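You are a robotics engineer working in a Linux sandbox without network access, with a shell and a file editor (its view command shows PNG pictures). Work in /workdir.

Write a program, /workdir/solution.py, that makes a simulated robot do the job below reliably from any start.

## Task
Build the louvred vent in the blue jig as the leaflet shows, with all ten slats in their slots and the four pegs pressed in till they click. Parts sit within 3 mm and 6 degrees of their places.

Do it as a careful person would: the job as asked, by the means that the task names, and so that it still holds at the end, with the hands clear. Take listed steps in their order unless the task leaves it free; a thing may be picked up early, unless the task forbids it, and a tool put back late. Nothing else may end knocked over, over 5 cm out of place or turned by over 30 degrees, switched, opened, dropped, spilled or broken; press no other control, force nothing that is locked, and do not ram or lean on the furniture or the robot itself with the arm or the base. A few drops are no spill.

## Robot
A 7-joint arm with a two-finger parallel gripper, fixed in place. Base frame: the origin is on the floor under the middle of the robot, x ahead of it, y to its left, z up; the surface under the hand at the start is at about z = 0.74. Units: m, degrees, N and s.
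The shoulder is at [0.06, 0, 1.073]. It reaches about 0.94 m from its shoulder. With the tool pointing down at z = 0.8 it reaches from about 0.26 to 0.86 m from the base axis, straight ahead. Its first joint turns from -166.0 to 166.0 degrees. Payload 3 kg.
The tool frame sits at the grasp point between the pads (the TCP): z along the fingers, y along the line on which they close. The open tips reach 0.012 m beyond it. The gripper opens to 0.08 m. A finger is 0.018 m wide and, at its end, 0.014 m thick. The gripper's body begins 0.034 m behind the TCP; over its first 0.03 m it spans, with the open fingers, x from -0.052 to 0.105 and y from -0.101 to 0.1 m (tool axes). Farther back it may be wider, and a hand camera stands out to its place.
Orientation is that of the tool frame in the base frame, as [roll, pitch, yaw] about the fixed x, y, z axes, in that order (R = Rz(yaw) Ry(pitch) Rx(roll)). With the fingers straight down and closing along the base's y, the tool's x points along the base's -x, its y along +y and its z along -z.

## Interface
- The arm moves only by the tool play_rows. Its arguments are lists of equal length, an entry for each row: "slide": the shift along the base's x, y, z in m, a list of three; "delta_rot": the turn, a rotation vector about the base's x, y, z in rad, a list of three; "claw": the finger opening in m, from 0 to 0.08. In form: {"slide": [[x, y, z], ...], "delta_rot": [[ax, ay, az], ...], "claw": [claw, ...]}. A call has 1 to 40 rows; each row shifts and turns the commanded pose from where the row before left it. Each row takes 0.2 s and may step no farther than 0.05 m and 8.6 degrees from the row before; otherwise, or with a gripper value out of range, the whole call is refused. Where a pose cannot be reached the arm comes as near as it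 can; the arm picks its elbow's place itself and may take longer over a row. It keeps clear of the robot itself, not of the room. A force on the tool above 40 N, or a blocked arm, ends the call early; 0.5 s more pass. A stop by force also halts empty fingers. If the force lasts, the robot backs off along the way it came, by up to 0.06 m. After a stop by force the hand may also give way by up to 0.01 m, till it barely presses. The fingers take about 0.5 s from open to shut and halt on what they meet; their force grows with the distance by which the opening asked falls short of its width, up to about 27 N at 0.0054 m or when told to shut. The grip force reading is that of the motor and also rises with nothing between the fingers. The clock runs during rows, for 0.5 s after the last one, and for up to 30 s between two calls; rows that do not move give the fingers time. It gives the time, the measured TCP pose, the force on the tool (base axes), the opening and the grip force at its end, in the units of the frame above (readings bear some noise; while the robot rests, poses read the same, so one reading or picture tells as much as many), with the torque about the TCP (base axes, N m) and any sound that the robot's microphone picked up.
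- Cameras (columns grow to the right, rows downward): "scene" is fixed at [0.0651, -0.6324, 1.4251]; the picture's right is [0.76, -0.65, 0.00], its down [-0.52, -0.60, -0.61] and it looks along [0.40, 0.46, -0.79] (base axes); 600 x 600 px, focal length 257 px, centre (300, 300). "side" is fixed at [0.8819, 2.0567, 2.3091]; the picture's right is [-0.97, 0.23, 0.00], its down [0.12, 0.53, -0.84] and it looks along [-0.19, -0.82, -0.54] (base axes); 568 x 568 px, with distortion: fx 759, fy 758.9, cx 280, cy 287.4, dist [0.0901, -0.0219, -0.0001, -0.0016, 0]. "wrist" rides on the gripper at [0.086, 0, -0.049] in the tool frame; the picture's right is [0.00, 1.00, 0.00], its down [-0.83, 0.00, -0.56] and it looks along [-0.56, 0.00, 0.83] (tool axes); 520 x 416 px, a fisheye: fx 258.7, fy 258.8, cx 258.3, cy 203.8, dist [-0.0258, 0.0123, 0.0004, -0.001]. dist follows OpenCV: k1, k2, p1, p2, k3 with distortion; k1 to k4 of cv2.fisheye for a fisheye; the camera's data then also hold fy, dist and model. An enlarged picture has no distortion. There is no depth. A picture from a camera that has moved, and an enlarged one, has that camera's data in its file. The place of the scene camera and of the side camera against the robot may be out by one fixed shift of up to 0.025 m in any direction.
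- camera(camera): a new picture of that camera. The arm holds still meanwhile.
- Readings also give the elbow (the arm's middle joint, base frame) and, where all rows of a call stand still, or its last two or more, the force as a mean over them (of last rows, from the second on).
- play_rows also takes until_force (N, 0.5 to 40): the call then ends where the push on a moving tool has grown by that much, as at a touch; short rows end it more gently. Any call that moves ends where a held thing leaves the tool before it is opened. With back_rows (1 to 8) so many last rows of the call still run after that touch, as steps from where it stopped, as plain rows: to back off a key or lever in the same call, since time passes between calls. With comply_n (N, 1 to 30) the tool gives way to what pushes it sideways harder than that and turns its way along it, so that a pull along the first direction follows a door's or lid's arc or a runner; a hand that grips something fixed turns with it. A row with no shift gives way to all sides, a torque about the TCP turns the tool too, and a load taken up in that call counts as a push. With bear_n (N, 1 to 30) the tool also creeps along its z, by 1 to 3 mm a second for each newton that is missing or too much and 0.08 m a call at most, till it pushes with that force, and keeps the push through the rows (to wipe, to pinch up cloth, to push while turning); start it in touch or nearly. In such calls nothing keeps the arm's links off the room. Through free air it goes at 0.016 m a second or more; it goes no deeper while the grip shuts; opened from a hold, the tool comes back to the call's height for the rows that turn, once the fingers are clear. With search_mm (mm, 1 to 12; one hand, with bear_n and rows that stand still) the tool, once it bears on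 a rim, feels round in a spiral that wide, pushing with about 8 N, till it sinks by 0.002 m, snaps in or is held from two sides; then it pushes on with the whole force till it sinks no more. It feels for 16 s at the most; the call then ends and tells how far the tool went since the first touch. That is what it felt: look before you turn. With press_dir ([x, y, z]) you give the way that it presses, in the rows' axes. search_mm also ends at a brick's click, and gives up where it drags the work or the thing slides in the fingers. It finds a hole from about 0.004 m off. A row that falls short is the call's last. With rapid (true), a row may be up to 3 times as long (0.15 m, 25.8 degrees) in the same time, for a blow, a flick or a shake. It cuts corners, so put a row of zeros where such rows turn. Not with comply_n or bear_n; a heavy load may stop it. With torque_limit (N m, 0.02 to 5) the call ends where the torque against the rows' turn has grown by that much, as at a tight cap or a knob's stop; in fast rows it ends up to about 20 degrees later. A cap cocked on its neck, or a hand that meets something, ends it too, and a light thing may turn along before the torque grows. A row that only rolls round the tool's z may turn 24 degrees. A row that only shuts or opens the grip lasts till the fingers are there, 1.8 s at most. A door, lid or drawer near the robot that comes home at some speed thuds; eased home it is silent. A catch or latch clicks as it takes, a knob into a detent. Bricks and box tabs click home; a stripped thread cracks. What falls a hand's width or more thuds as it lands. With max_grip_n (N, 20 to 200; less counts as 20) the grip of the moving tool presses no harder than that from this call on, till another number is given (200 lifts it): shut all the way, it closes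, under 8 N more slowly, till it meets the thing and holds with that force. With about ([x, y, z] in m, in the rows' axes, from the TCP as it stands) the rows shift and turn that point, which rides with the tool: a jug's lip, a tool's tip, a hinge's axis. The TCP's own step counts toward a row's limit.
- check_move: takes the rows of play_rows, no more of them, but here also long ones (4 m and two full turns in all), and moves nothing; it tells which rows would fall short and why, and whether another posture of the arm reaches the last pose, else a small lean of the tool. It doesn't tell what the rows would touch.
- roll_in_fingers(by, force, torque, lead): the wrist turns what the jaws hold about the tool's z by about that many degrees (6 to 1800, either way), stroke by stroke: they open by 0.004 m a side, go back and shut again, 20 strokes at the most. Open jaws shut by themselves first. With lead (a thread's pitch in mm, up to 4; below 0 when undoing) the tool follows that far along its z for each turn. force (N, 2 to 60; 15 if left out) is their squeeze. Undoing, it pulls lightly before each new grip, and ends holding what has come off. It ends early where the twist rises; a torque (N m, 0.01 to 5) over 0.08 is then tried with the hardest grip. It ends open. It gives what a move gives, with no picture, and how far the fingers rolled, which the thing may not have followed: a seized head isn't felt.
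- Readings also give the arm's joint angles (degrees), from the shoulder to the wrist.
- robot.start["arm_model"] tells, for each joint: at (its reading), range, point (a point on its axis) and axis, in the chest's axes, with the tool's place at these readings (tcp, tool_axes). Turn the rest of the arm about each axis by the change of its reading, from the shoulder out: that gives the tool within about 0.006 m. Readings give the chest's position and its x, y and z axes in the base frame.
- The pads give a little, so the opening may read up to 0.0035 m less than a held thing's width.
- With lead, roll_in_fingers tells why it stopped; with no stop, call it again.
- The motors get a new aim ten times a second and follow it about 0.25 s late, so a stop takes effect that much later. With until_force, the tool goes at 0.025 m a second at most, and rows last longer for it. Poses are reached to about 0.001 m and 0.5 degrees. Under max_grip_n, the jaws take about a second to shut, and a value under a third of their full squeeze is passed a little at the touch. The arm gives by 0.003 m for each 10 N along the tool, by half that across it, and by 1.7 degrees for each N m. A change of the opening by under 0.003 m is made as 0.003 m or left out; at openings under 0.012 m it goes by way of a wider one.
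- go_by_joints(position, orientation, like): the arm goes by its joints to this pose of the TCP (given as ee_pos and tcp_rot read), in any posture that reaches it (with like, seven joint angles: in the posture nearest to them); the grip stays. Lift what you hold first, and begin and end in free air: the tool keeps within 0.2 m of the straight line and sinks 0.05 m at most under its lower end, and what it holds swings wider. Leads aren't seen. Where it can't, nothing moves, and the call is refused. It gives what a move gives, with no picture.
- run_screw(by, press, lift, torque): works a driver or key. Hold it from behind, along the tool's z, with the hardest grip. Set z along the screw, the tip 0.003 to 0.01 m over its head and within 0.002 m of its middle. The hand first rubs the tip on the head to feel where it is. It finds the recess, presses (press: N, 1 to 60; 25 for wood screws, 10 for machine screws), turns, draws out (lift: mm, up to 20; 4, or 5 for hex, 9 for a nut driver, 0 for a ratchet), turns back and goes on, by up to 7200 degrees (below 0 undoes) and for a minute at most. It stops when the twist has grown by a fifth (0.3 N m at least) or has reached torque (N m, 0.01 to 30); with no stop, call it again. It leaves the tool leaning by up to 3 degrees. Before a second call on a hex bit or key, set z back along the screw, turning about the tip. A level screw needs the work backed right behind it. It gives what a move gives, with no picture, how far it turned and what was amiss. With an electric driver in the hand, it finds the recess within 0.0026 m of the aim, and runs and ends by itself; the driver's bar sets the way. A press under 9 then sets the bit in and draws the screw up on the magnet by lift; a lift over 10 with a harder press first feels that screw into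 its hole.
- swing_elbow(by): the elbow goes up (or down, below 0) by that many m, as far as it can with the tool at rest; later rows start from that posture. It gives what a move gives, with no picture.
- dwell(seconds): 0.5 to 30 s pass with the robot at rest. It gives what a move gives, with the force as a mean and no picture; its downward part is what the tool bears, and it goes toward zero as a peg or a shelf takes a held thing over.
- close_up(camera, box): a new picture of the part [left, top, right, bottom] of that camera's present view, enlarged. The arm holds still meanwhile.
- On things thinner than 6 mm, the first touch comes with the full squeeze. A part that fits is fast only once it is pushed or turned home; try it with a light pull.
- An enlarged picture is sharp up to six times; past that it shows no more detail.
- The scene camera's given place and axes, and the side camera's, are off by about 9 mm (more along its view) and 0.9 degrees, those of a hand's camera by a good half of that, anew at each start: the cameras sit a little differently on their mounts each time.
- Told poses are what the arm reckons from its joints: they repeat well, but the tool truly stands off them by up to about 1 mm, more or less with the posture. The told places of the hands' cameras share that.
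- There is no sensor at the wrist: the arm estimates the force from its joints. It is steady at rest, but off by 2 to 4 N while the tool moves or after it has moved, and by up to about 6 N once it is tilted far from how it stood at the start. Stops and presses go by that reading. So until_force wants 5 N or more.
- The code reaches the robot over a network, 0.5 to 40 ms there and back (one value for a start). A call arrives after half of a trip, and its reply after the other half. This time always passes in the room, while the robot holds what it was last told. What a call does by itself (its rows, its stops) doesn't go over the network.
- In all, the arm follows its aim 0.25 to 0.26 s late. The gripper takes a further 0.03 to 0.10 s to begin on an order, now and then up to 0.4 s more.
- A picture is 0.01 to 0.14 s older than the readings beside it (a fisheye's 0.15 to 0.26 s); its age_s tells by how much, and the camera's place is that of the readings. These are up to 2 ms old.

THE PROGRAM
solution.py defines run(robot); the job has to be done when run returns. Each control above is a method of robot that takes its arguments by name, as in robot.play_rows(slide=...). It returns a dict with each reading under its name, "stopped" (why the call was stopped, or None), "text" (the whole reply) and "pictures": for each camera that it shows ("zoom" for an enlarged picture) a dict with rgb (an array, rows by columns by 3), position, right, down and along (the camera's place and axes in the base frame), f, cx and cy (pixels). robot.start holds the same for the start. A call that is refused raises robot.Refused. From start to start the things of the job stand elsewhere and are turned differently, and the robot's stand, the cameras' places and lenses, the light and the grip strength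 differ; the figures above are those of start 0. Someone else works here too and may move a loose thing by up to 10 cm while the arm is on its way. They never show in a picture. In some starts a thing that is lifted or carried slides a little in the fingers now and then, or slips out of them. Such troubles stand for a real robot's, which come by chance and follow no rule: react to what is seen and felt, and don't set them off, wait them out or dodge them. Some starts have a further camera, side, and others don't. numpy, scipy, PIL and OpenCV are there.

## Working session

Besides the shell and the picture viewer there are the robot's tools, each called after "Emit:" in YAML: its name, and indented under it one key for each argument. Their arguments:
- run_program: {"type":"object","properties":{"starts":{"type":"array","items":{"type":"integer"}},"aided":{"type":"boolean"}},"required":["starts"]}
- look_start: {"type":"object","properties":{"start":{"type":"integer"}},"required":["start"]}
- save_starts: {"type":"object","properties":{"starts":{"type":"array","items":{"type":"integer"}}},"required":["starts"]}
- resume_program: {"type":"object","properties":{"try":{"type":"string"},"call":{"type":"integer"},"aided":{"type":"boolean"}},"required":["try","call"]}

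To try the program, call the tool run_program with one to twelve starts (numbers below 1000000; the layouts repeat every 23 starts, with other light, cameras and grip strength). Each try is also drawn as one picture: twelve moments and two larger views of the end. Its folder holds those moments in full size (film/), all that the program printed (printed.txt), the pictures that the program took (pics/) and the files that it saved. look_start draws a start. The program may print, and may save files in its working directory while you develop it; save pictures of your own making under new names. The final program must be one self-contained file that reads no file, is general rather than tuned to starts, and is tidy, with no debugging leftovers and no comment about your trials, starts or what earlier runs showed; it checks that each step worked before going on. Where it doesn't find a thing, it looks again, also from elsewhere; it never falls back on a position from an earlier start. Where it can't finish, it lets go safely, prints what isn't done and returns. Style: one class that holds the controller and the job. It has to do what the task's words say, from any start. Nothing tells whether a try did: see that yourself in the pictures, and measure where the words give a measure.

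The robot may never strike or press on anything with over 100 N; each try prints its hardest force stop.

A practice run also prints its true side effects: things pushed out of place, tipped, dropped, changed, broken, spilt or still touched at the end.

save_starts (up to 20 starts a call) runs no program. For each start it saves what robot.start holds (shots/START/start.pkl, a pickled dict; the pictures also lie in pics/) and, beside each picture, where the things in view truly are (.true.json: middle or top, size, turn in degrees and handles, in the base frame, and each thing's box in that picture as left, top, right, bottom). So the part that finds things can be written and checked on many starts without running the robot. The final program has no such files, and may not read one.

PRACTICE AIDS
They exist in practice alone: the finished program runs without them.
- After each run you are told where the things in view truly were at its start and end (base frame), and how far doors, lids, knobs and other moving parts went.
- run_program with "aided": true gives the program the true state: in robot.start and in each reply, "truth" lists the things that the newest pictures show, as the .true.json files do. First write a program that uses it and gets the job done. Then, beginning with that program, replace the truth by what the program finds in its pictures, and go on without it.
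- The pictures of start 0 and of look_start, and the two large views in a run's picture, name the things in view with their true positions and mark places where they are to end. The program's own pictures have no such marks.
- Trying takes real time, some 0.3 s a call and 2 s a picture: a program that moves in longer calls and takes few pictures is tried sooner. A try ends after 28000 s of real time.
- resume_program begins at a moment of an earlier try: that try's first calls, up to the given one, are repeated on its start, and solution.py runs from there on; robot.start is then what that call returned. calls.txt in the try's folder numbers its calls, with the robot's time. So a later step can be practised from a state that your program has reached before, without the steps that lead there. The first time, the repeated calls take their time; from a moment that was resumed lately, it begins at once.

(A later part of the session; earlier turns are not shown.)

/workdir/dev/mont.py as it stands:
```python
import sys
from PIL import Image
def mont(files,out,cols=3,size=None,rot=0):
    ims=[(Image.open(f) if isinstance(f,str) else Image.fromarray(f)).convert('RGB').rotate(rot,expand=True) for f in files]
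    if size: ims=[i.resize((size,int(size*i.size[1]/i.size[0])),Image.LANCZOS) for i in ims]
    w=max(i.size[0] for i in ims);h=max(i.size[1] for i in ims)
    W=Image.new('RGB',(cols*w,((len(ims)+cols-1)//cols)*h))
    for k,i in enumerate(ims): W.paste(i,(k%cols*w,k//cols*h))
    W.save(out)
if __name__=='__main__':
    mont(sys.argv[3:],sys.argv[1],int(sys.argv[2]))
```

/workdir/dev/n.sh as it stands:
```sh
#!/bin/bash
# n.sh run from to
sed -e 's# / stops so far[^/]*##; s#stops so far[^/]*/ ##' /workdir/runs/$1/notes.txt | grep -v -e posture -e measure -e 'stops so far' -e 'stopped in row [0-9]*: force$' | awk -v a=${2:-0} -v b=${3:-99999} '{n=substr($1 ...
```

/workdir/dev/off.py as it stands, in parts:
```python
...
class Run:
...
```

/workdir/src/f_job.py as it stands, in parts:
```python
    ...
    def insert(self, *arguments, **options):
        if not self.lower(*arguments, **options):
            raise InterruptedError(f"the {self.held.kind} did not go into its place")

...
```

```bash
cd /workdir && cat src/a_head.py | sed -n 1,60p; sed -n 60,338p src/b_shapes.py
```

```text
"""Builds the louvred vent in the blue jig: stiles, rails, slats, cover strips, pegs.

Everything is found with the wrist camera, by fitting models of the parts to the edges in
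its pictures. Lengths are in mm and angles in degrees; a pose is a 4 x 4 matrix. The jig's
frame has its origin on the middle of the base plate, x along the stiles to the robot's
right and y away from the robot.
"""
from contextlib import suppress
from functools import cache
from itertools import product
from types import SimpleNamespace as Item

import cv2
import numpy as np
from scipy.optimize import least_squares
from scipy.spatial import ConvexHull
from scipy.spatial.transform import Rotation

# ---------------------------------------------------------------- poses


def shift(x=0.0, y=0.0, z=0.0):
    pose = np.eye(4)
    pose[:3, 3] = x, y, z
    return pose


def posed(rotation, place=(0, 0, 0)):
    pose = shift(*place)
    pose[:3, :3] = rotation
    return pose


def turn(axis, degrees):
    return posed(Rotation.from_euler(axis, degrees, degrees=True).as_matrix())


def twist(vector):
    """The pose given by a shift and a rotation vector (rad)."""
    return posed(Rotation.from_rotvec(vector[3:]).as_matrix(), vector[:3])


def inverse(pose):
    return posed(pose[:3, :3].T, -pose[:3, :3].T @ pose[:3, 3])


def about(point, pose):
    """The same turn, made about the point."""
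    return shift(*point) @ pose @ inverse(shift(*point))


def carry(pose, points):
    return np.asarray(points, float) @ pose[:3, :3].T + pose[:3, 3]


def rotvec(pose):
    return Rotation.from_matrix(pose[:3, :3]).as_rotvec()


def apart(first, second):
        planes.append(np.unique(hull.equations.round(6), axis=0))
        for face, others in enumerate(hull.neighbors):
            for k, other in enumerate(others):
                normals = hull.equations[[face, other], :3]
                if face < other and normals[0] @ normals[1] < 0.9999:
                    a, b = corners[np.delete(hull.simplices[face], k)]
                    rims += [[point, unit(b - a), *normals] for point in beads(a, b, step)]
    lines = [[point, unit(b - a)] for a, b in creases for point in beads(a, b, step)]
    corners = np.vstack(solids)
    low, high = corners.min(0), corners.max(0)
    casing = np.c_[np.vstack([np.eye(3), -np.eye(3)]), np.r_[-high, low]]
    return Item(colour=colour, solids=solids, planes=planes, casing=casing, corners=corners, low=low, high=high,
                rims=np.array(rims), creases=np.array(lines).reshape(-1, 2, 3))


def jig_shape():
    solids = [cuboid(-219.7, 219.7, -117.6, 117.6, -JIG_THICKNESS, 0)]
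    creases = chain(solids[0][4:]) + chain(rectangle(-132.2, 132.2, -61.5, 61.5, 5))
    for mirror in ((1, 1, 1), (1, -1, 1), (-1, 1, 1), (-1, -1, 1)):
        for x0, x1, y0, y1 in ((100, 170, 95.6, 115), (198.9, 217.1, 65, 95)):
            foot = cuboid(x0, x1, y0, y1, 0, 9) * mirror
            top = rectangle(x0 + 2.8, x1 - 2.8, y0 + 2.8, y1 - 2.8, 14) * mirror
            solids.append(np.vstack([foot, top]))
            creases += chain(foot[:4]) + chain(top)
        creases += chain(ring(208.3, 29.9, 0.2, 4) * mirror)
    return make_shape("blue", solids, creases, step=4.0)


def stile_shape(side):
    """The near stile (side 1) has its slots towards +y; the far one is its mirror image."""
    slope = np.tan(np.radians(SLOT_LEAN))
    back = [(-150.55, -15), (150.55, -15), (153.9, 5), (-153.9, 5)]
    solids = [cuboid(-198, 198, -15, 15, 0, 5.7), np.vstack([level(back, 0), level(back, 40)])]
    creases = chain(level(back[:2], 40), False)
    for end in ((1, 1, 1), (-1, 1, 1)):
        horn = [(180.45, 15), (198, 15), (198, -15), (185.45, -15)]
        socket = [(180.45, 15), (155.55, 15), (150.55, -15), (185.45, -15)]
        solids += [np.vstack([level(horn, 0), level(horn, 40)]) * end, cuboid(149, 198, -15, 15, 0, 19.9) * end]
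        floor, top = level(socket, 19.9) * end, level(socket, 40) * end
        creases += chain(level(horn, 40) * end) + chain(floor) + list(zip(floor, top)) + [(top[1], top[2])]
        creases += chain(ring(RAIL_X, 0, 19.9, 4.4) * end)
    left = [(-155.55, 5.7), (-155.55, 40)]
    for x in [*SLOT_X, None]:
        right = [(155.55, 5.7), (155.55, 40)] if x is None else \
            [(x - 4.7 - 14.3 * slope, 5.7), (x - 4.7 + 17 * slope, 37), (x + 10.6, 40)]
        solids.append(np.array([(p, y, z) for p, z in left + right for y in (4.5, 15)]))
        creases += chain([(left[-1][0], 15, 40), (right[-1][0], 15, 40)], False)
        if x is not None:
            creases += chain([(x + 10.6, 15, 40), (x + 10.6, 5, 40), (x + 19, 5, 40)], False)
            left = [(x + 4.7 - 14.3 * slope, 5.7), (x + 4.7 + 17.5 * slope, 37.5), (x + 22.8, 40)]
            for wall in (left, right):
                creases += chain([(p, 15, z) for p, z in wall[:2]], False)
    mirror = np.array([1, side, 1])
    return make_shape("orange", [s * mirror for s in solids], [(a * mirror, b * mirror) for a, b in creases])


def rail_shape():
    body = cuboid(-64.8, 64.8, -18, 18, 2, 39.7)
    solids = [np.vstack([body, rectangle(-63, 63, -16, 16, 0)])]
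    creases = chain(body[4:])[::2] + list(zip(body[:4], body[4:]))
    for end in (1, -1):
        tail = [(64.8 * end, 12), (95 * end, 16.95), (95 * end, -16.95), (64.8 * end, -12)]
        solids.append(np.vstack([level(tail, 21), level(tail, 39.7)]))
        creases += chain(level(tail, 39.7), False) + chain(ring(STILE_Y * end, 0, 39.7, 4.35))
    return make_shape("orange", solids, creases)


def drilled_shape(colour, length, width, height, hole_x):
    body = cuboid(-length / 2, length / 2, -width / 2, width / 2, 0, height)
    holes = chain(ring(hole_x, 0, height, 4.5)) + chain(ring(-hole_x, 0, height, 4.5))
    return make_shape(colour, [body], chain(body[4:]) + holes)


def slat_shape():
    x, y, z = SLAT_HALF
    body, edges = cuboid(-x, x, -y, y, 2 - z, z - 2), cuboid(1 - x, x - 1, -1.5, 1.5, -z, z)
    ends = [(edges[k], edges[k + step]) for k, step in ((0, 3), (1, 1), (4, 3), (5, 1))]
    return make_shape("straw", [np.vstack([body, edges])], ends + list(zip(body, edges)), step=0.7)


def peg_shape():
    """Stands on its point, with the origin under its head."""
    return make_shape("brown", [np.vstack([ring(0, 0, z, r, 24) for z, r in part]) for part in PEG_PROFILE], step=1.0)


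def finger_shape(side):
    """One finger, with its pad's face at y = 0."""
    pad = cuboid(-10, 10, -0.5, 15, -11, 13)
    shank = np.vstack([rectangle(-10, 10, 6, 17, -8), rectangle(-12, 12, 15, 28, -27)])
    return make_shape(None, [s * (1, side, 1) for s in (pad, shank, cuboid(-12, 12, 3, 28, -45, -24))], step=6.0)


@cache
def hand_boxes(opening, width=80):
    """The hand, its camera and the wrist, in the tool's frame, with the fingers' way as they shut to `width`."""
    parts = [((-21, -93, -45), (21, 93, -34)), ((-21, -101, -100), (21, 101, -41)), ((-32, -70, -100), (32, 70, -62)),
             ((-52, -16, -84), (0, 16, -42)), ((66, -16, -85), (106, 16, -40)), ((0, -9, -100), (106, 9, -62)),
             ((-60, -85, -150), (60, 85, -100)), ((-50, -50, -265), (50, 50, -150))]
    for side in (1, -1):
        parts += [((-x, side * min(opening, width) / 2, top), (x, side * (opening / 2 + thickness), tip))
                  for x, thickness, top, tip in ((9, 14, -6, 12), (10, 20, -14, -6), (11, 27, -34, -14))]
    return [box(np.eye(4), *part) for part in parts]


def bounds(kind, pose):
    return box(pose, SHAPES[kind].low, SHAPES[kind].high)


SHAPES = {"jig": jig_shape(), "near stile": stile_shape(1), "far stile": stile_shape(-1), "rail": rail_shape(),
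          "strip": drilled_shape("orange", 396, 30, 12, RAIL_X), "block": drilled_shape("tan", 84, 40, 36, 22),
          "rack": make_shape(None, [cuboid(-56, 56, -86, 86, 0, RACK_TOP)]), "slat": slat_shape(), "peg": peg_shape(),
          "leaflet": make_shape("white", [cuboid(-225, 225, -4, 150, 0, 345)])}
FINGERS = {side: finger_shape(side) for side in (1, -1)}
PALM = make_shape(None, [cuboid(-22, 22, -101, 101, -100, -33)], step=50.0)
STOCK = {"near stile": 1, "far stile": 1, "strip": 2, "rail": 2, "slat": 10, "block": 2, "peg": 4}


@cache
def resting(kind, quarter=0):
    """How the part lies on the bench, rolled by so many quarter turns about its length."""
    if kind == "peg":
        return shift(14, 0, 7.95) @ turn("y", 84)
    corners = carry(turn("x", 90 * quarter), SHAPES[kind].corners)
    low, high = corners.min(0), corners.max(0)
    floor = RACK_FLOOR if kind == "slat" and not quarter else 0
    return shift(0, -(low[1] + high[1]) / 2, floor - low[2]) @ turn("x", 90 * quarter)


def quarter_of(kind, pose):
    return 0 if kind == "peg" else round(bearing(pose[2, 2:0:-1]) / 90) % 4


def rolled(kind, angle, flip=0):
    """A roll about the part's length and a turn end for end, both through its middle."""
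    middle = (SHAPES[kind].low + SHAPES[kind].high) / 2
    return about(middle, turn("x", angle) @ turn("y", flip))


def new_thing(kind, pose, fallen=False, inspected=False):
    return Item(kind=kind, pose=pose, built=False, fallen=fallen, inspected=inspected)


def stands(thing):
    """Whether it is a peg that stands in a hole."""
    return thing.kind == "peg" and thing.pose[2, 2] > 0.9


def level_peg(pose):
    """The same peg, rolled about its axis as it is at rest."""
    across = unit(np.cross([0, 0, 1], pose[:3, 2]))
    return posed(np.c_[np.cross(across, pose[:3, 2]), across, pose[:3, 2]], pose[:3, 3])


# ---------------------------------------------------------------- grasps


def make_grasp(pose, width, opening, cost, lifts=True):
    """`pose` is the tool's in the part's frame; `shut` is the grasp that it becomes if the part swings."""
    return Item(pose=pose, width=width, opening=round(opening), cost=cost, lifts=lifts, shut=None,
                boxes=np.array(hand_boxes(round(opening), round(width)) + hand_boxes(0)[:1]))


def leaning(pitch):
    """A leaning tool, with the middle of its pads over the origin and their lowest corner level with it."""
    lean = np.radians(abs(pitch))
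    return shift(z=8.6 * np.cos(lean) + 9 * np.sin(lean)) @ DOWN @ turn("y", pitch) @ PAD


def bar_grasp(kind, quarter, x, overlap, spare, flip, pitch, roll=0):
    """Across a long part, `x` from its middle, with the tips `overlap` past its top edge."""
    _, half, top = carry(resting(kind, quarter), SHAPES[kind].corners).max(0)
    side, lean = np.sign(roll), np.radians(abs(roll))
    width = (2 * half + overlap * np.sin(lean)) / np.cos(lean)
    pose = inverse(resting(kind, quarter)) @ shift(x, 0, top) @ turn("z", flip) @ DOWN @ shift(0, -side * half) \
        @ turn("x", roll) @ shift(0, side * width / 2, overlap - FINGER_TIP) @ turn("y", pitch)
    cost = abs(x) / 3 + abs(pitch) / 4 + abs(roll) - 3 * min(overlap, 14) - overlap / 8 - spare / 4
    return make_grasp(pose, width, width + spare, cost, lifts=abs(x) < 70)


def peg_grasp(along, depth, spare, heading, pitch, skew=0, aside=0, tilt=6):
    """From above a lying peg, `along` its axis, with the tips `depth` below that.

    A grasp across the shaft may begin skewed: the shaft then swings into line with the pads.
    """
    width = 60 if heading % 180 else 16 if along > 0 else 8
    slant = np.radians(abs(skew))
    pose = shift(0, aside, along) @ turn("y", tilt - 90) @ shift(z=-depth) @ turn("z", heading + skew) @ leaning(pitch)
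    cost = (4 * abs(width - 16) ** 0.5 + abs(along - 7) / 3 + abs(aside) - depth
            + abs(pitch) / 4 + abs(skew) + 40 / spare)
    grasp = make_grasp(pose, width, width / np.cos(slant) + 18 * np.tan(slant) + spare, cost)
    if skew:
        grasp.shut = peg_grasp(along, depth, spare, heading, pitch)
        grasp.boxes[-1] = box(inverse(grasp.shut.pose), (-3, -12, -46), (-2, 12, 20))
    return grasp


def peg_grasps(makeshift):
    if not makeshift:  # half of the quarter turn that sets it upright is made before the fingers shut
        return [make_grasp(shift(-4.5, 0, 7) @ DOWN @ turn("y", -lean) @ PAD, 16, 16 + spare,
                           abs(lean - 50) / 2 - spare / 4) for lean, spare in product((44, 50, 56), (14, 7))]
    pitches = (0, -15, 15, 30, 45, 58)
    by_head = product((7, 12), (6.5, 4, 2.5), (14, 8, 5), FLIPS, pitches)
    by_shaft = product((-12, -20, -28), (4, 2.5), (12, 6), FLIPS, pitches, (0, 25, -25, 50, -50))
    by_ends = product([-14], (5.5, 4.5), (12, 6), (90, -90), pitches, [0], (0, 5, -5), (6, -2))
    ways = [peg_grasp(*way) for way in (*by_head, *by_shaft, *by_ends)]
    points = [np.abs(carry(inverse(way.pose), (0, 0, SHAPES["peg"].low[2]))) for way in ways]
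    return [way for way, (x, _, z) in zip(ways, points) if way.width < 60 or (x < 8 and z < FINGER_TIP + 0.5)]


def bar_grasps(kind, quarter, *choices):
    """The grasps made of the choices, less those in which the hand meets the part."""
    ways = [bar_grasp(kind, quarter, *way) for way in product(*choices)]
    hands = carry_boxes([way.pose for way in ways], [hand_boxes(way.opening) for way in ways])
    return [way for way, gap in zip(ways, gaps(hands, [bounds(kind, np.eye(4))]).min(1)) if gap > 1.5]


def end_grasps(quarter):
    """Grasps at the ends of a flat or upright slat, with which it can be stood on end or laid down."""
    _, half, top = carry(resting("slat", quarter), SHAPES["slat"].corners).max(0)
    tips, ways = 1.3 if quarter else top - 18, []
    for roll, flip, lean, spare in product(FLIPS, FLIPS, (0, 15, 30, 45), (14, 7)):
        pose = inverse(resting("slat", quarter)) @ turn("z", flip) @ shift(55, 0, tips) @ leaning(lean)
        ways.append(make_grasp(turn("x", roll) @ pose, 2 * half, 2 * half + spare, -lean / 10 - spare / 4))
    return ways


def tipped(kind, quarter, angle, lift=0):
    """The move, in its own frame, by which a long part is tipped over an edge towards standing upright."""
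    rest, side = resting(kind, quarter), -1 if quarter == 3 else 1
    edge = (0, side * carry(rest, SHAPES[kind].corners)[:, 1].max(), 0)
    return inverse(rest) @ shift(z=lift) @ about(edge, turn("x", -side * angle)) @ rest


def tippings(kind, quarter):
    """Sets of grasps with which a long part can be tipped past its balance, each with its angle and lift.

    The hand can't roll far near the bench, so it takes the part aslant, leaning the other way.
    A stile on its side can be taken by a horn, with one finger in the socket.
    """
    rest, side = resting(kind, quarter), -1 if quarter == 3 else 1
    if "stile" in kind and quarter != 2:
        poses = [(shift(189.7 * end, 13 * side, 38) @ turn("x", -side * lean) @ turn("z", heading) @ DOWN, lean)
                 for end, heading, lean in product((1, -1), (90, -90), (33, 40, 50, 57))]
        yield [make_grasp(pose, 16, 27, abs(lean - 45) / 2) for pose, lean in poses], 80, 1
    _, half, top = carry(rest, SHAPES[kind].corners).max(0)
    for lift, reach in ((5, 0.7), (10, 0.4), (16, 0.2)):
        places = [x for x in (0, 25, -25, 50, -50, 90, -90, 135, -135) if abs(x) < reach * SHAPES[kind].high[0]]
        ways = bar_grasps(kind, quarter, places, [3.5], [6], FLIPS, [0], (24, -24))
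        yield [way for way in ways if side * (rest @ way.pose)[1, 2] > 0], min(66, bearing((top, 2 * half)) + 25), lift


def pressers(kind, quarter):
    """Ways to drag a flat part along under the tips of the shut fingers."""
    rest = resting(kind, quarter)
    top = inverse(rest) @ shift(z=carry(rest, SHAPES[kind].corners)[:, 2].max() + FINGER_TIP)
    return [make_grasp(top @ turn("z", angle) @ DOWN, 0, 0, 60, lifts=False) for angle in range(0, 360, 90)]


@cache
def grasps(kind, makeshift=False, quarter=0):
    """The ways to take a part: for building it in, or makeshift ones for moving it on the bench."""
    if kind == "peg":
        return peg_grasps(makeshift)
    if kind == "slat" and makeshift:
        overlaps, rolls = (9, 5) if quarter else (12, 7), (0, 15, -15, 28, -28)
        ways = bar_grasps(kind, quarter, (0, 30, -30, 60, -60), overlaps, (11, 6), FLIPS, (0, 20), rolls)
        return ways + (pressers(kind, quarter) if quarter else [])
    if kind == "slat":
        return bar_grasps(kind, 0, [0], [12], [11], FLIPS, (0, 15, 30))
    overlaps = (9, 6.5, 2.6) if kind == "strip" else (22, 14)
    if not makeshift:
        return bar_grasps(kind, 0, (0, 20, -20, 40, -40), overlaps, (16, 6), FLIPS, (0, 12, 24, 32))
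    places = (0, 40, -40) if kind == "rail" else (0, 40, -40, 90, -90, 135, -135)
    overlap, spare, rolls = (2.5, 4, (7, -7)) if kind == "strip" else (6, 10, (12, -12, 21, -21, 29, -29))
    return (bar_grasps(kind, quarter, places, overlaps, (16, 6), FLIPS, (0, 24))
            + bar_grasps(kind, quarter, places, [overlap], [spare], FLIPS, (0, 16, 32), rolls)
            + (pressers(kind, 0) if (kind, quarter) == ("strip", 0) else []))
```

```bash
cd /workdir && grep -a -v drift runs/047_start60/notes.txt | cut -c1-200 | grep -n -e "move aside" -e relocated -e "stopped" -e pick -e grip | head -40; sed -n 238,256p runs/047_start60/calls.txt | cut -c1-260; grep -n "def rate" -A32 src/d_arm.py; grep -n "def assess" -B2 -A22 src/d_arm.py
```

```text
14:[52] move aside peg (-198.31 234.43 -0.85 0.11 84 -0.12) (-58.31 234.43 -0.85 0.11 84 -0.12)
15:[54] pick peg 24 share 0.82 0.82 (-0.05 0.32 -0.43 0.62 0 -0.07) 72 (-6.46 0 -13.32 -64.84 -64.84 72.01)
16:[63]   grip 58.1 (0.42 -0.17 -0.22 0.06 0.1 0.21) [1.8, -1.3, 0.6]
19:[78]   relocated 27 0.66 (-0.05 0.01 0.04 -0.15 -0 0.02)
23:[86] move aside peg (-237.32 159.32 -0.85 99.78 33.3 -110.81) (-467.32 159.32 -0.85 99.78 33.3 -110.81)
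24:[89] pick peg 31 share 0.91 0.91 (0.01 -0.49 0.14 0.24 -0 -0.03) 20 (-9.45 0 -19.01 0 -84 0)
25:[97]   grip 6.1 (-0.04 0.33 0.35 -0.08 -0.03 -0.04) [1.0, 0.2, 1.9]
28:[112]   relocated 34 0.82 (-0.23 0.3 0.77 -0.24 0 0.03)
29:[112] move aside peg (429.68 199.95 -0.85 -35.84 78.41 39.8) (368.13 202.36 -0.85 -114.81 10.93 127.51)
30:[115] pick peg 35 share 0.88 0.87 (0 0.06 0.03 0.2 0 -0.02) 30 (-9.96 0 7.16 -136.87 -0 116.9)
31:[122]   grip 14.4 (-0.03 0.41 -0.21 -0.05 -0.02 -0.07) [1.0, -0.1, 2.0]
35:[139]   relocated 38 0.72 (0.3 -0.71 0.79 0.43 0 -0.04)
38:[146] move aside peg (484.43 12.11 -0.85 -34.15 78.93 37.93) (499.28 -8.51 -0.85 -95.88 37.97 106.49)
39:[148] pick peg 42 share 0.96 0.96 (-0.03 0.14 -0.28 0.54 0 -0.06) 14 (-7.96 0 -11.16 0 -84 0)
40:[155]   grip 6.1 (0.27 -0.02 -0.06 -0.03 0.12 -0.25) [1.7, -0.9, 1.7]
44:[169]   relocated 45 0.98 (0.08 -4.19 -2.29 3.44 0 -0.36)
45:[169] move aside strip (-40.04 -164.85 -8.8 -0 0 -0.96) (-40.04 -164.85 -8.8 -0 -0 -0.96)
46:[173] pick strip 47 share 1.0 1.0 (0.1 0.01 -0 -0 0 -0.03) 46 (0 0 15 0 24 0)
47:[181]   grip 29.3 (-0.1 -0.13 0.1 0.06 0.24 -0.36) [1.7, -1.1, 1.9]
49:[191]       > stopped in row 6: force
51:[196]   relocated 50 1.0 (0.14 -0.58 -0 0 -0 0.01)
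55:[209] pick far stile 56 share 0.96 0.98 (-0.3 0.07 0 0 0 -0) 46 (0 0 38 0 0 0)
56:[216]   grip 29.9 (0.58 0.31 -0.29 -0.14 -0.1 -0.14) [1.4, -0.3, 1.1]
62:[233] move aside strip (-39.9 -165.43 -8.8 0 -0 -0.95) (70.1 -165.43 -8.8 0 0 -0.95)
63:[237] pick strip 61 share 1.0 1.0 (0.04 0.12 -0 0 -0 0) 46 (0 0 15 0 24 0)
64:[242]       > stopped in row 8: force
65:[246]   grip 29.2 (-0.05 -0.66 -0.87 0.12 -0.06 -0.05) [2.3, -1.5, 1.3]
67:[254]       > stopped in row 6: the force on the tool passed its limit at 40 N (the readings are from after the stop); the commanded pose is now the measured one
69:[259]   relocated 64 1.0 (0.33 -0.66 -0 0 -0 0.08)
71:[267] pick near stile 68 share 0.95 0.92 (-0.36 -0.02 0 0 0 0) 46 (0 0 38 0 0 180)
72:[274]   grip 29.9 (0.26 -0.17 -0.13 0.06 0.1 0.1) [2.7, 0.2, 1.2]
73:[278]       > stopped in row 21: the held thing left the tool; the commanded pose is now the measured one
81:[316] pick near stile 84 share 0.98 0.98 (-0.16 -0 -0.27 -0 0.05 0) 56 (0 13 20 -0 127.28 127.28)
82:[325]   grip 39.8 (-0.46 0.01 -0.19 0.13 0.25 -0.11) [-1.0, -0.9, 3.2]
85:[339]   relocated 87 0.93 (-0.19 0 0.03 -0 -0.02 -0)
86:[343] pick near stile 89 share 0.72 0.53 (-0.19 0 0.08 -0 -0.02 -0) 27 (189.7 13 38 -44.43 -44.43 -81.82)
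87:[348]   grip 17.3 (-0.27 0.04 0.03 0.01 0.1 -0.1) [2.4, -0.3, 2.0]
91:[364] move aside near stile (20 48.29 5.35 0 0.01 -0.32) None
96:[391] move aside near stile (20.06 48.5 5.35 -0 0.01 -0.34) None
102:[419] move aside near stile (19.98 48.42 5.35 -0 0.01 -0.34) None
238 458.1 s play_rows
239 459.0 s play_rows
240 459.9 s play_rows
241 460.8 s play_rows
242 463.3 s play_rows
243 464.2 s play_rows
244 465.1 s play_rows
245 466.1 s play_rows
246 467.6 s play_rows
247 467.6 s close_up
248 468.9 s play_rows
249 470.4 s play_rows
250 472.8 s play_rows
251 472.8 s close_up
252 474.4 s play_rows
253 475.3 s play_rows
254 477.2 s play_rows
255 478.7 s play_rows
256 480.1 s play_rows
138:    def rate(self, pairs, obstacles, least_room=0.0, least_gap=0.3):
139-        """What it costs to come down to each (part's pose, grasp); infinite where it can't be done."""
140-        costs = np.full(len(pairs), np.inf)
141-        if not pairs:
142-            return costs
143-        tools = np.array([pose @ grasp.pose for pose, grasp in pairs])
144-        hands = np.array([grasp.boxes for _, grasp in pairs])
145-        fits = gaps(carry_boxes(tools, hands), obstacles, 1.0).min(1) > 0
146-        if fits.any():
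147-            tools = np.vstack([tools[fits], shift(z=HOVER) @ tools[fits]])
148-            joints, room, gap = self.assess(tools, np.vstack([hands[fits]] * 2), obstacles)
149-            room, gap, wrist = np.reshape((room, gap, (70 - np.abs(joints[:, 4])).clip(max=0)), (3, 2, -1)).min(1)
150-            worth = room.clip(max=20) / 4 - 50 / (room.clip(0) + 1) + wrist / 3 + 7 * gap.clip(0, 4) ** 0.5 + gap / 10
151-            costs[fits] = np.where((room >= least_room) & (gap >= least_gap), -worth, np.inf)
152-        return costs
153-
154-    # ------------------------------------------------------------ moving
155-
156-    def take_reading(self, reading):
157-        self.reading = reading
158-        self.snapped |= any(sound in reading["text"].partition("heard:")[2] for sound in ("snap", "click"))
159-        if self.held and self.width < max(2.0, self.held.width - 10):
160-            self.aim, lost, self.held = self.tool, self.held, None
161-            lost.pose = self.tool @ lost.grip
162-            self.lose(lost, "slipped out of the fingers")
163-
164-    def follow(self, path, pace=35.0, spin=7.0, rest=0, **options):
165-        """Moves through the poses at `pace` mm and `spin` degrees a row; False if it ends early."""
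166-        rows, last = [], self.aim
167-        for pose in path:
168-            distance, angle = apart(last, pose)
169-            count = int(max(1, np.ceil(distance / pace), np.ceil(angle / spin)))
170-            rows += [np.r_[(pose[:3, 3] - last[:3, 3]) / 1000, rotvec(pose @ inverse(last))] / count] * count
122-        return boxes + [bounds(thing.kind, thing.pose) for thing in things]
123-
124:    def assess(self, tools, hands=None, obstacles=None):
125-        """For each tool pose: the joints, their room, and the gap that arm, hand and load keep to things."""
126-        joints, room = self.postures(tools)
127-        if hands is None:
128-            load = [bounds(self.held.kind, self.held.grip)] if self.held else []
129-            hands = hand_boxes(round(self.held.width if load else self.opening)) + load
130-        points = 1000 * self.arm_chain(joints)[3]
131-        along = unit(points[:, 3] - points[:, 4])
132-        across = unit(np.cross(along, points[:, 6] - points[:, 4]))
133-        forearm = np.stack([along, across, np.cross(along, across), points[:, 4] + 125 * along,
134-                            np.tile((175, 75, 55), (len(joints), 1))], -1)
135-        boxes = np.hstack([carry_boxes(tools, hands), forearm[:, None]])
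136-        return joints, room, gaps(boxes, obstacles or self.obstacles()).min(1)
137-
138-    def rate(self, pairs, obstacles, least_room=0.0, least_gap=0.3):
139-        """What it costs to come down to each (part's pose, grasp); infinite where it can't be done."""
140-        costs = np.full(len(pairs), np.inf)
141-        if not pairs:
142-            return costs
143-        tools = np.array([pose @ grasp.pose for pose, grasp in pairs])
144-        hands = np.array([grasp.boxes for _, grasp in pairs])
145-        fits = gaps(carry_boxes(tools, hands), obstacles, 1.0).min(1) > 0
146-        if fits.any():
```

```bash
cd /workdir && for s in 57 58 59 61 62 63 64 65; do echo "== $s"; grep -a -e SETB -e "move aside" -e "roll over" -e "limit at" -e BLOCKED -e shove runs/047_start$s/notes.txt | cut -c1-170; done; cat dev/off.py | head -60
```

```text
== 57
[51] move aside peg (420.24 228.54 -0.85 22.13 81.89 -24.58) None
[51] move aside peg (-347.42 189.03 -0.85 -110.32 18.47 122.52) (-320.44 187.14 -0.85 -8.06 83.72 8.95)
[76] move aside peg (-392.5 83.99 -0.85 15.63 82.95 -17.35) (-461.39 90.77 -0.85 58.8 68.44 -65.3)
[103] move aside peg (260.36 -37.69 -1.99 67.03 61.76 -76.25) None
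[134] move aside peg (420.24 228.54 -0.85 22.13 81.89 -24.58) None
[134] move aside peg (260.36 -37.69 -1.99 67.03 61.76 -76.25) (287.47 -36.59 -0.85 47.02 74.24 -52.22)
[136] SETBACK the peg is no longer where it was
[169] move aside peg (420.24 228.54 -0.85 22.13 81.89 -24.58) None
[169] move aside peg (232.89 -29.75 -0.87 83 51.1 -92.18) (281.51 -8.96 -0.85 41.34 76.51 -45.92)
[224] move aside peg (420.24 228.54 -0.85 22.13 81.89 -24.58) None
[252] move aside peg (420.24 228.54 -0.85 22.13 81.89 -24.58) None
[256] SETBACK the rail is no longer where it was
[602] move aside peg (420.24 228.54 -0.85 22.13 81.89 -24.58) (298.08 221.59 -0.85 65.01 64.74 -72.2)
== 58
[51] move aside peg (89.24 305.66 -0.85 43.6 75.65 -48.42) (94.36 310.79 -0.85 21.89 81.94 -24.31)
[71] move aside peg (320.04 191.98 -0.85 -39.97 77.01 44.39) (314.67 202.73 -0.85 -100.86 31.93 112.01)
[97] move aside peg (-156.24 -129.28 2.06 23.31 95.67 -20.28) (-336.01 190.25 4.15 -1.96 83.98 2.17)
[123] move aside strip (9.67 -179.24 -8.8 -0 -0 3.15) (123.55 245.77 -8.8 0 -0 3.15)
[175] SETBACK the far stile slipped out of the fingers
== 59
[51] move aside peg (-237.21 233.28 -0.85 120.25 0.41 -133.55) (-317.29 197.99 -0.85 21.67 81.98 -24.07)
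[74] move aside peg (334.63 221.47 -0.85 -53.68 71.14 59.62) (95.16 271.38 -0.85 -112.05 15.67 124.44)
[99] move aside peg (265.96 -100.51 -0.85 109.74 19.38 -121.88) (276.69 -109.5 -0.85 71.7 60.2 -79.64)
== 61
[51] move aside peg (201.91 250.2 -0.85 28.86 80.4 -32.05) (191.91 232.88 -0.85 28.86 80.4 -32.05)
[74] move aside peg (-340.31 198.05 -0.85 -105.29 25.99 116.94) (-313.93 192.09 -0.85 -1.66 83.99 1.85)
[97] move aside peg (216.29 128.04 1.32 -29.89 96.53 25.11) (88.73 240.43 -0.85 18.75 82.49 -20.82)
[129] move aside peg (-392.79 91.21 -0.85 -118.28 4.41 131.37) (-497.69 112.56 -0.85 106.46 24.32 -118.24)
== 62
[50] move aside peg (356.78 12.45 -0.85 1.89 83.98 -2.1) (209.59 256.69 -0.85 23.83 81.55 -26.47)
[75] move aside peg (243.69 -93.26 -0.85 67.61 63.04 -75.09) (-52.5 230.85 -0.85 2.94 83.96 -3.26)
[83]   BLOCKED 0 (-0.23 0.29 -7.34 -0.2 -0.18 -0.37)
[86]   BLOCKED 1.5 (-1.03 1.12 -8.34 -0.1 0.22 0.13)
== 63
[53] move aside peg (-338.61 61.33 -0.85 -76.76 56.36 85.25) (-483.31 87.26 -0.85 -113.89 12.55 126.48)
[79] move aside strip (25.85 -198.25 -8.8 -0 -0 1.08) (54.13 -169.97 -8.8 -0 -0 1.08)
[138] move aside strip (53.59 -170.3 -8.8 -0 -0 1.28) (111.55 -154.77 -8.8 -0 0 1.28)
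[146]       > stopped in row 8: the force on the tool passed its limit at 40 N (the readings are from after the stop); the commanded pose is now the measured one
[243] SETBACK the rail slipped out of the fingers
[274] roll over rail 1 66 5 0.0 (510.47 59.78 -8.8 0 0 33.64)
== 64
[51] move aside peg (501.28 118.51 -0.85 43.58 75.65 -48.4) None
[51] move aside peg (-142.19 239.11 -0.85 -83.49 50.64 92.73) (-154.88 207.98 -0.85 -119.2 2.58 132.38)
[105] move aside peg (501.28 118.51 -0.85 43.58 75.65 -48.4) None
[136] move aside peg (501.28 118.51 -0.85 43.58 75.65 -48.4) None
[163] move aside peg (501.28 118.51 -0.85 43.58 75.65 -48.4) None
[482] move aside peg (501.28 118.51 -0.85 43.58 75.65 -48.4) (338.39 26.62 -0.85 64.77 64.89 -71.93)
== 65
[53] move aside peg (-341.82 228.68 -0.85 -115.99 8.78 128.82) (-328.28 210.32 -0.85 6.35 83.83 -7.05)
[91] move aside peg (340.77 270.83 -0.85 -58.64 68.52 65.13) (324.77 199.16 -0.85 -115.87 9 128.69)
[124] move aside peg (-359.49 164.97 -0.85 -112.75 14.49 125.23) (-387.92 51.47 -0.85 112.36 15.15 -124.79)
import sys,glob,pickle,time,os,json
sys.path.insert(0,'/workdir/dev')
from mont import mont
exec(''.join(open(f).read() for f in sorted(glob.glob('/workdir/src/*.py'))))
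np.set_printoptions(precision=2, suppress=True, linewidth=200)
class Run:
    def __init__(s,name):
        s.dir='/workdir/runs/'+name
        d=pickle.load(open(s.dir+'/log.pkl','rb')); s.d=d; s.log=d['log']; s.files=sorted(glob.glob(s.dir+'/pics/*_zoom.png'),key=lambda f:int(os.path.basename(f).split('_')[0]))
        st=dict(d['start']); st['pictures']=pickle.load(open('/workdir/shots/0/start.pkl','rb'))['pictures']
        s.b=VentBuilder(Item(start=st)); s.b.__dict__.update({k:v for k,v in d['state'].items() if v is not None})
    def rgb(s,i): return cv2.imread(s.files[i])[...,::-1].copy()
    def view(s,i):
        s.b.reading=s.log[i]['reading']
        return s.b.make_view({**s.log[i]['shot'],'rgb':s.rgb(i)})
def draw(view,items,gain=1.3,k=2):
    im=cv2.resize(np.clip(view.image*gain,0,255).astype(np.uint8),None,fx=k,fy=k,interpolation=cv2.INTER_CUBIC)
    for shape,pose in items:
        shape=SHAPES.get(shape,shape) if isinstance(shape,str) else shape
        for outline,col in ((False,(0,255,255)),(True,(0,255,0))):
            if not outline and not len(shape.creases): continue
            for u in model_edges(view,shape,pose,outline)[1]:
                cv2.circle(im,tuple(int(v) for v in np.round(((u+.5)*k-.5)*16)),9*k,col,-1,cv2.LINE_AA,4)
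    return im
def pp(T): return np.r_[T[:3,3],np.degrees(rotvec(T))]
def note(*a): print(*a)
def show(run,idx,cols=4,size=420,out='/tmp/a.png',over=True):
    r=run if isinstance(run,Run) else Run(run); ims=[]
    for i in idx:
        v=r.view(i); L=r.log[i]
        items=[(t.kind,t.pose) for t in L['things'] if t.kind not in('rack','leaflet')] if over else []
        im=draw(v,items,k=1); cv2.putText(im,str(i),(5,25),0,.8,(255,255,255),2); ims.append(im)
    if out: mont(ims,out,cols,size)
    return ims
def load(run,call):
    d=pickle.load(open(f'/workdir/runs/{run}/ck_{call}.pkl','rb'))
    b=VentBuilder(Item(start={**d['start'],'pictures':{'wrist':d['lens']}})); b.__dict__.update(d); b.fixtures=b.fixtures[:9]+[box(b.jig,-PLATE,PLATE)]; return b
```

```bash
cd /workdir && cat dev/h_log.py | head -70; bash dev/n.sh 047_start63 136 165 | cut -c1-200; python3 - <<'E'
import sys; sys.path.insert(0,'dev')
from off import *
for name,idx in (('047_start60',(47,48,49,61,62,63)),('047_start63',range(28,46))):
    r=Run(name)
    for i in idx:
        rd=r.log[i]['reading']
        print(name,i,np.round(rd['ee_pos'],3),rd['tcp_rot'],[rd[k] for k in rd if 'joint' in k],rd['force'])
print([j['range'] for j in r.d['start']['arm_model']['joints']] if isinstance(r.d['start']['arm_model'],dict) else r.d['start']['arm_model'])
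E
```

```text
# ---- development harness
import pickle, time, os
np.set_printoptions(precision=2, suppress=True, linewidth=200)
LOG = []
def pp(T): return np.r_[T[:3,3],np.degrees(rotvec(T))]
NOTES=open('notes.txt','w')
def note(*a):
    print(f'[{CALLS[0]}]',*[round(float(x),2) if isinstance(x,(float,np.floating)) else ('('+' '.join(f'{v:.2f}'.rstrip('0').rstrip('.') for v in np.ravel(x))+')' if isinstance(x,np.ndarray) else x) for x in a],file=NOTES,flush=True)
CALLS=[0]
class Counted:
    def __init__(s,r): s._r=r; s.start=r.start; s.Refused=r.Refused
    def __getattr__(s,n):
        f=getattr(s._r,n)
        def g(**k):
            CALLS[0]+=1
            r=f(**k)
            if r.get('truth'): TRUTH[0]=r['truth'] if isinstance(r['truth'],list) else r['truth']['things']
            extra=[l for l in r['text'].split('\n') if l.split(':')[0] not in ('t','ee_pos','tcp_rot','force','torque','gripper_width','grip_force','joint angles','elbow','chest position','chest axes','mean force','stops so far') and not l.startswith('joints allow')]
            if extra and n not in ('close_up','camera'): note('      >',' / '.join(extra).replace('the force on the tool changed by as much as was asked; the commanded pose now lies on the row\'s line, as far along as the tool got','force')[:200])
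            return r
        return g
def lite(t): return Item(**{k:v for k,v in t.__dict__.items() if k!='snapshot'})
TRUTH=[None]
_cg=VentBuilder.check_grip
def _check(self,moves):
    t=self.held; c=bounds(t.kind,self.tool@t.grip)[:,3]; r=_cg(self,moves)
    if TRUTH[0] and t.kind!='peg' and moves is SLIDES:
        x=min(TRUTH[0],key=lambda x:np.linalg.norm(1000*np.array(x['centre'])-c)); d=self.tool[:3,:3].T@(1000*np.array(x['centre'])-c)
        note('  TRUE-BIG' if np.linalg.norm(d)>2.5 else '  true',t.kind,d,x['tilt'],np.diff(x['foot_top_z'])*1000)
    return r
VentBuilder.check_grip=_check
_mv = VentBuilder.make_view
def _make_view(self, shot):
    v = _mv(self, shot)
    v.n = len(LOG)
    LOG.append(pickle.loads(pickle.dumps(dict(shot={k: x for k, x in shot.items() if k != 'rgb'}, reading={k: x for k, x in self.reading.items() if k not in ('pictures', 'text', 'truth')},
                    things=[lite(t) for t in self.things], held=self.held and lite(self.held), call=CALLS[0]))))
    return v
VentBuilder.make_view = _make_view
def state(b):
    d={k: v for k, v in b.__dict__.items() if k not in ('robot','reading','start') and not callable(v)}
    for t in b.things:
        if t is not b.held: t.__dict__.pop('snapshot',None)
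    d['start']={k: v for k, v in b.start.items() if k != 'pictures'}
    return d
def dump(b):
    pickle.dump(dict(log=LOG, state=state(b), start=state(b)['start']), open('log.pkl', 'wb'))
def checkpoint(b,tag):
    b.follow([],rest=1)
    note('CHECKPOINT',tag,CALLS[0],'t',b.reading['t'])
    pickle.dump(state(b),open(f'ck_{CALLS[0]}.pkl','wb'))
def begin(robot,resume=None):
    robot=Counted(robot)
    if robot.start['t']>1:
        import glob
        hits=[(f.split('/')[-2],int(l.split()[-3])) for f in sorted(glob.glob('/workdir/runs/*/notes.txt')) for l in open(f) if 'CHECKPOINT' in l and abs(float(l.split()[-1])-robot.start['t'])<0.35]
        ee=1000*np.array(robot.start['ee_pos'])
        resume=min(hits,key=lambda h:np.linalg.norm(pickle.load(open('/workdir/runs/%s/ck_%d.pkl'%h,'rb'))['aim'][:3,3]-ee)); note('resumed',resume)
    if not resume: return VentBuilder(robot)
    d=pickle.load(open('/workdir/runs/%s/ck_%d.pkl'%resume,'rb'))
    b=VentBuilder(Item(start={**d['start'],'pictures':{'wrist':d['lens']}})); b.__dict__.update(d); b.robot=robot; b.reading=robot.start; [t.__dict__.setdefault(k,False) for t in b.things for k in ('fallen','inspected')]; CALLS[0]=resume[1]; b.fixtures=b.fixtures[:9]+[box(b.jig,-PLATE,PLATE)]
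    return b
[137]   placed 40 0.99 (-0.02 0.46 0.37 -0.01 0.06 0.04) (0.01 0.62 0.59)
[138] CHECKPOINT far stile 138 t 264.8
[138] move aside strip (53.59 -170.3 -8.8 -0 -0 1.28) (111.55 -154.77 -8.8 -0 0 1.28)
[142] pick strip 42 share 1.0 1.0 (-0.93 -0.15 -0 0 0 -0.01) 36 (0 0 15 0 24 0)
[150]   grip 29.4 (-0.19 -0.21 0.31 -0.06 0.07 0.14) [-1.1, 2.5, -1.4]
[155]   in hand 44 (0 -0 0) 0.91 0.91
[160]   down (0, 0) 0.23 (0.23 0.23) [0.0, 2.2, -1.0] [0.15, -0.19, 0.42]
[164]    drift (-27 -21 -26 152 7 67 36) (-52 -19 -1 152 15 69 28)
[165]   relocated 45 1.0 (1.45 -0.02 0 -0 -0 0.12)
047_start60 47 [ 0.33 -0.02  0.81] [179.9, -24.2, 89.4] [[-19.0, -1.4, 11.1, 169.6, 60.3, 28.2, 25.0], [90.0, -230.0]] [0.9, -0.9, 2.3]
047_start60 48 [ 0.33 -0.02  0.76] [179.9, -24.2, 89.4] [[-21.6, 14.6, 15.1, 163.1, 75.9, 20.9, 8.4], [110.0, -220.0]] [1.7, -1.1, 1.9]
047_start60 49 [ 0.33 -0.02  0.79] [179.9, -24.2, 89.4] [[-20.5, 4.2, 13.6, 167.7, 66.1, 25.3, 19.3], [100.0, -230.0]] [1.4, -1.1, 0.7]
047_start60 61 [ 0.33 -0.02  0.81] [-179.9, -23.9, 89.1] [[-7.0, -1.7, -0.8, 169.8, 59.3, 27.8, 26.3], [90.0, -230.0]] [0.9, 0.9, -0.1]
047_start60 62 [ 0.33 -0.02  0.76] [-179.9, -23.9, 89.1] [[-7.0, 14.0, 1.5, 163.0, 78.3, 24.0, 7.7], [110.0, -220.0]] [2.3, -1.5, 1.3]
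047_start60 63 [ 0.33 -0.13  0.79] [-179.9, -23.9, 89.1] [[-17.3, 7.7, -12.0, 161.3, 46.2, 31.9, 17.7], [100.0, -230.0]] [1.1, 1.2, -0.1]
047_start63 28 [ 0.3  -0.11  0.98] [179.8, -25.0, 155.5] [[-5.3, -29.9, -19.9, 158.3, -8.1, 75.4, 7.8], [120.0, -270.0]] [-0.6, 1.2, -1.0]
047_start63 29 [ 0.25 -0.18  0.81] [180.0, -24.2, 91.2] [[-12.6, -1.8, -36.8, 167.7, 25.0, 35.4, 16.6], [100.0, -220.0]] [-0.1, 1.7, -0.4]
047_start63 30 [ 0.25 -0.18  0.76] [179.9, -24.2, 91.1] [[-13.8, 15.8, -27.7, 162.0, 51.7, 32.3, -3.6], [130.0, -210.0]] [-2.2, 2.7, -0.3]
047_start63 31 [ 0.28 -0.17  0.98] [179.8, -25.1, 91.0] [[-47.0, -30.1, -1.5, 161.0, 16.6, 69.3, 32.2], [140.0, -300.0]] [-0.3, 0.8, -0.8]
047_start63 32 [ 0.43 -0.36  0.91] [179.9, -25.0, 91.0] [[-48.3, 18.5, -0.6, 118.1, 18.0, 64.2, 29.3], [90.0, -290.0]] [0.1, 2.2, -1.4]
047_start63 33 [ 0.57 -0.35  0.91] [179.9, -25.0, 91.0] [[-41.6, 33.3, 2.1, 94.7, 18.8, 69.9, 40.0], [80.0, -290.0]] [-0.9, 2.6, -0.7]
047_start63 34 [0.42 0.23 0.91] [179.9, -25.0, -148.1] [[-3.2, 10.9, 35.5, 131.3, -6.2, 65.0, 5.2], [110.0, -250.0]] [0.6, -0.6, -1.5]
047_start63 35 [0.56 0.23 0.91] [179.8, -25.0, -148.1] [[26.1, 26.7, -1.4, 104.1, -2.3, 74.1, -6.0], [130.0, -240.0]] [-2.1, -0.9, -1.5]
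047_start63 36 [ 0.55 -0.27  0.99] [180.0, -24.8, -147.8] [[-4.1, 15.3, -19.9, 110.5, -16.2, 70.1, -48.6], [210.0, -160.0]] [-0.1, 0.3, -2.7]
047_start63 37 [ 0.5  -0.3   0.83] [-179.9, -0.1, -178.6] [[-13.7, 22.3, -19.2, 130.2, 14.3, 29.5, -45.6], [190.0, -210.0]] [-0.1, 1.0, -1.8]
047_start63 38 [ 0.5  -0.3   0.78] [-179.9, -0.1, -178.6] [[-17.1, 30.2, -15.0, 128.3, 18.6, 23.6, -48.7], [200.0, -210.0]] [0.5, 1.5, 0.1]
047_start63 39 [ 0.53 -0.06  0.84] [-179.9, -0.1, 90.2] [[28.5, 16.2, -33.1, 142.5, 21.1, 25.4, 67.2], [80.0, -330.0]] [0.5, 0.6, -3.1]
047_start63 40 [ 0.53 -0.12  1.  ] [179.7, -24.9, 89.9] [[-12.2, -1.4, -9.5, 130.6, 25.9, 62.9, 53.9], [60.0, -260.0]] [-0.5, 2.7, -1.8]
047_start63 41 [ 0.28 -0.17  0.98] [179.9, -24.9, 90.1] [[-31.3, -32.4, -18.0, 162.0, 8.5, 67.3, 40.3], [140.0, -300.0]] [1.2, 1.9, -1.8]
047_start63 42 [ 0.27 -0.11  0.81] [180.0, -24.1, 91.0] [[-13.6, -3.3, -20.3, 171.7, 37.6, 31.2, 19.5], [100.0, -230.0]] [-0.2, 3.8, -1.4]
047_start63 43 [ 0.27 -0.11  0.76] [180.0, -24.1, 91.0] [[-13.0, 13.7, -14.6, 165.3, 62.5, 27.7, -0.8], [120.0, -210.0]] [-1.1, 2.5, -1.4]
047_start63 44 [ 0.29 -0.17  0.79] [179.9, -23.8, 91.1] [[-16.5, 8.0, -22.8, 161.7, 40.2, 33.7, 11.2], [110.0, -220.0]] [-0.3, 2.8, -1.6]
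047_start63 45 [ 0.29 -0.23  0.98] [-179.8, -25.2, 91.1] [[-26.8, -21.3, -25.6, 152.0, 7.1, 67.4, 35.6], [90.0, -300.0]] [1.1, 2.7, -2.3]Traceback (most recent call last):
  File "<stdin>", line 8, in <module>
KeyError: 'joints'
```

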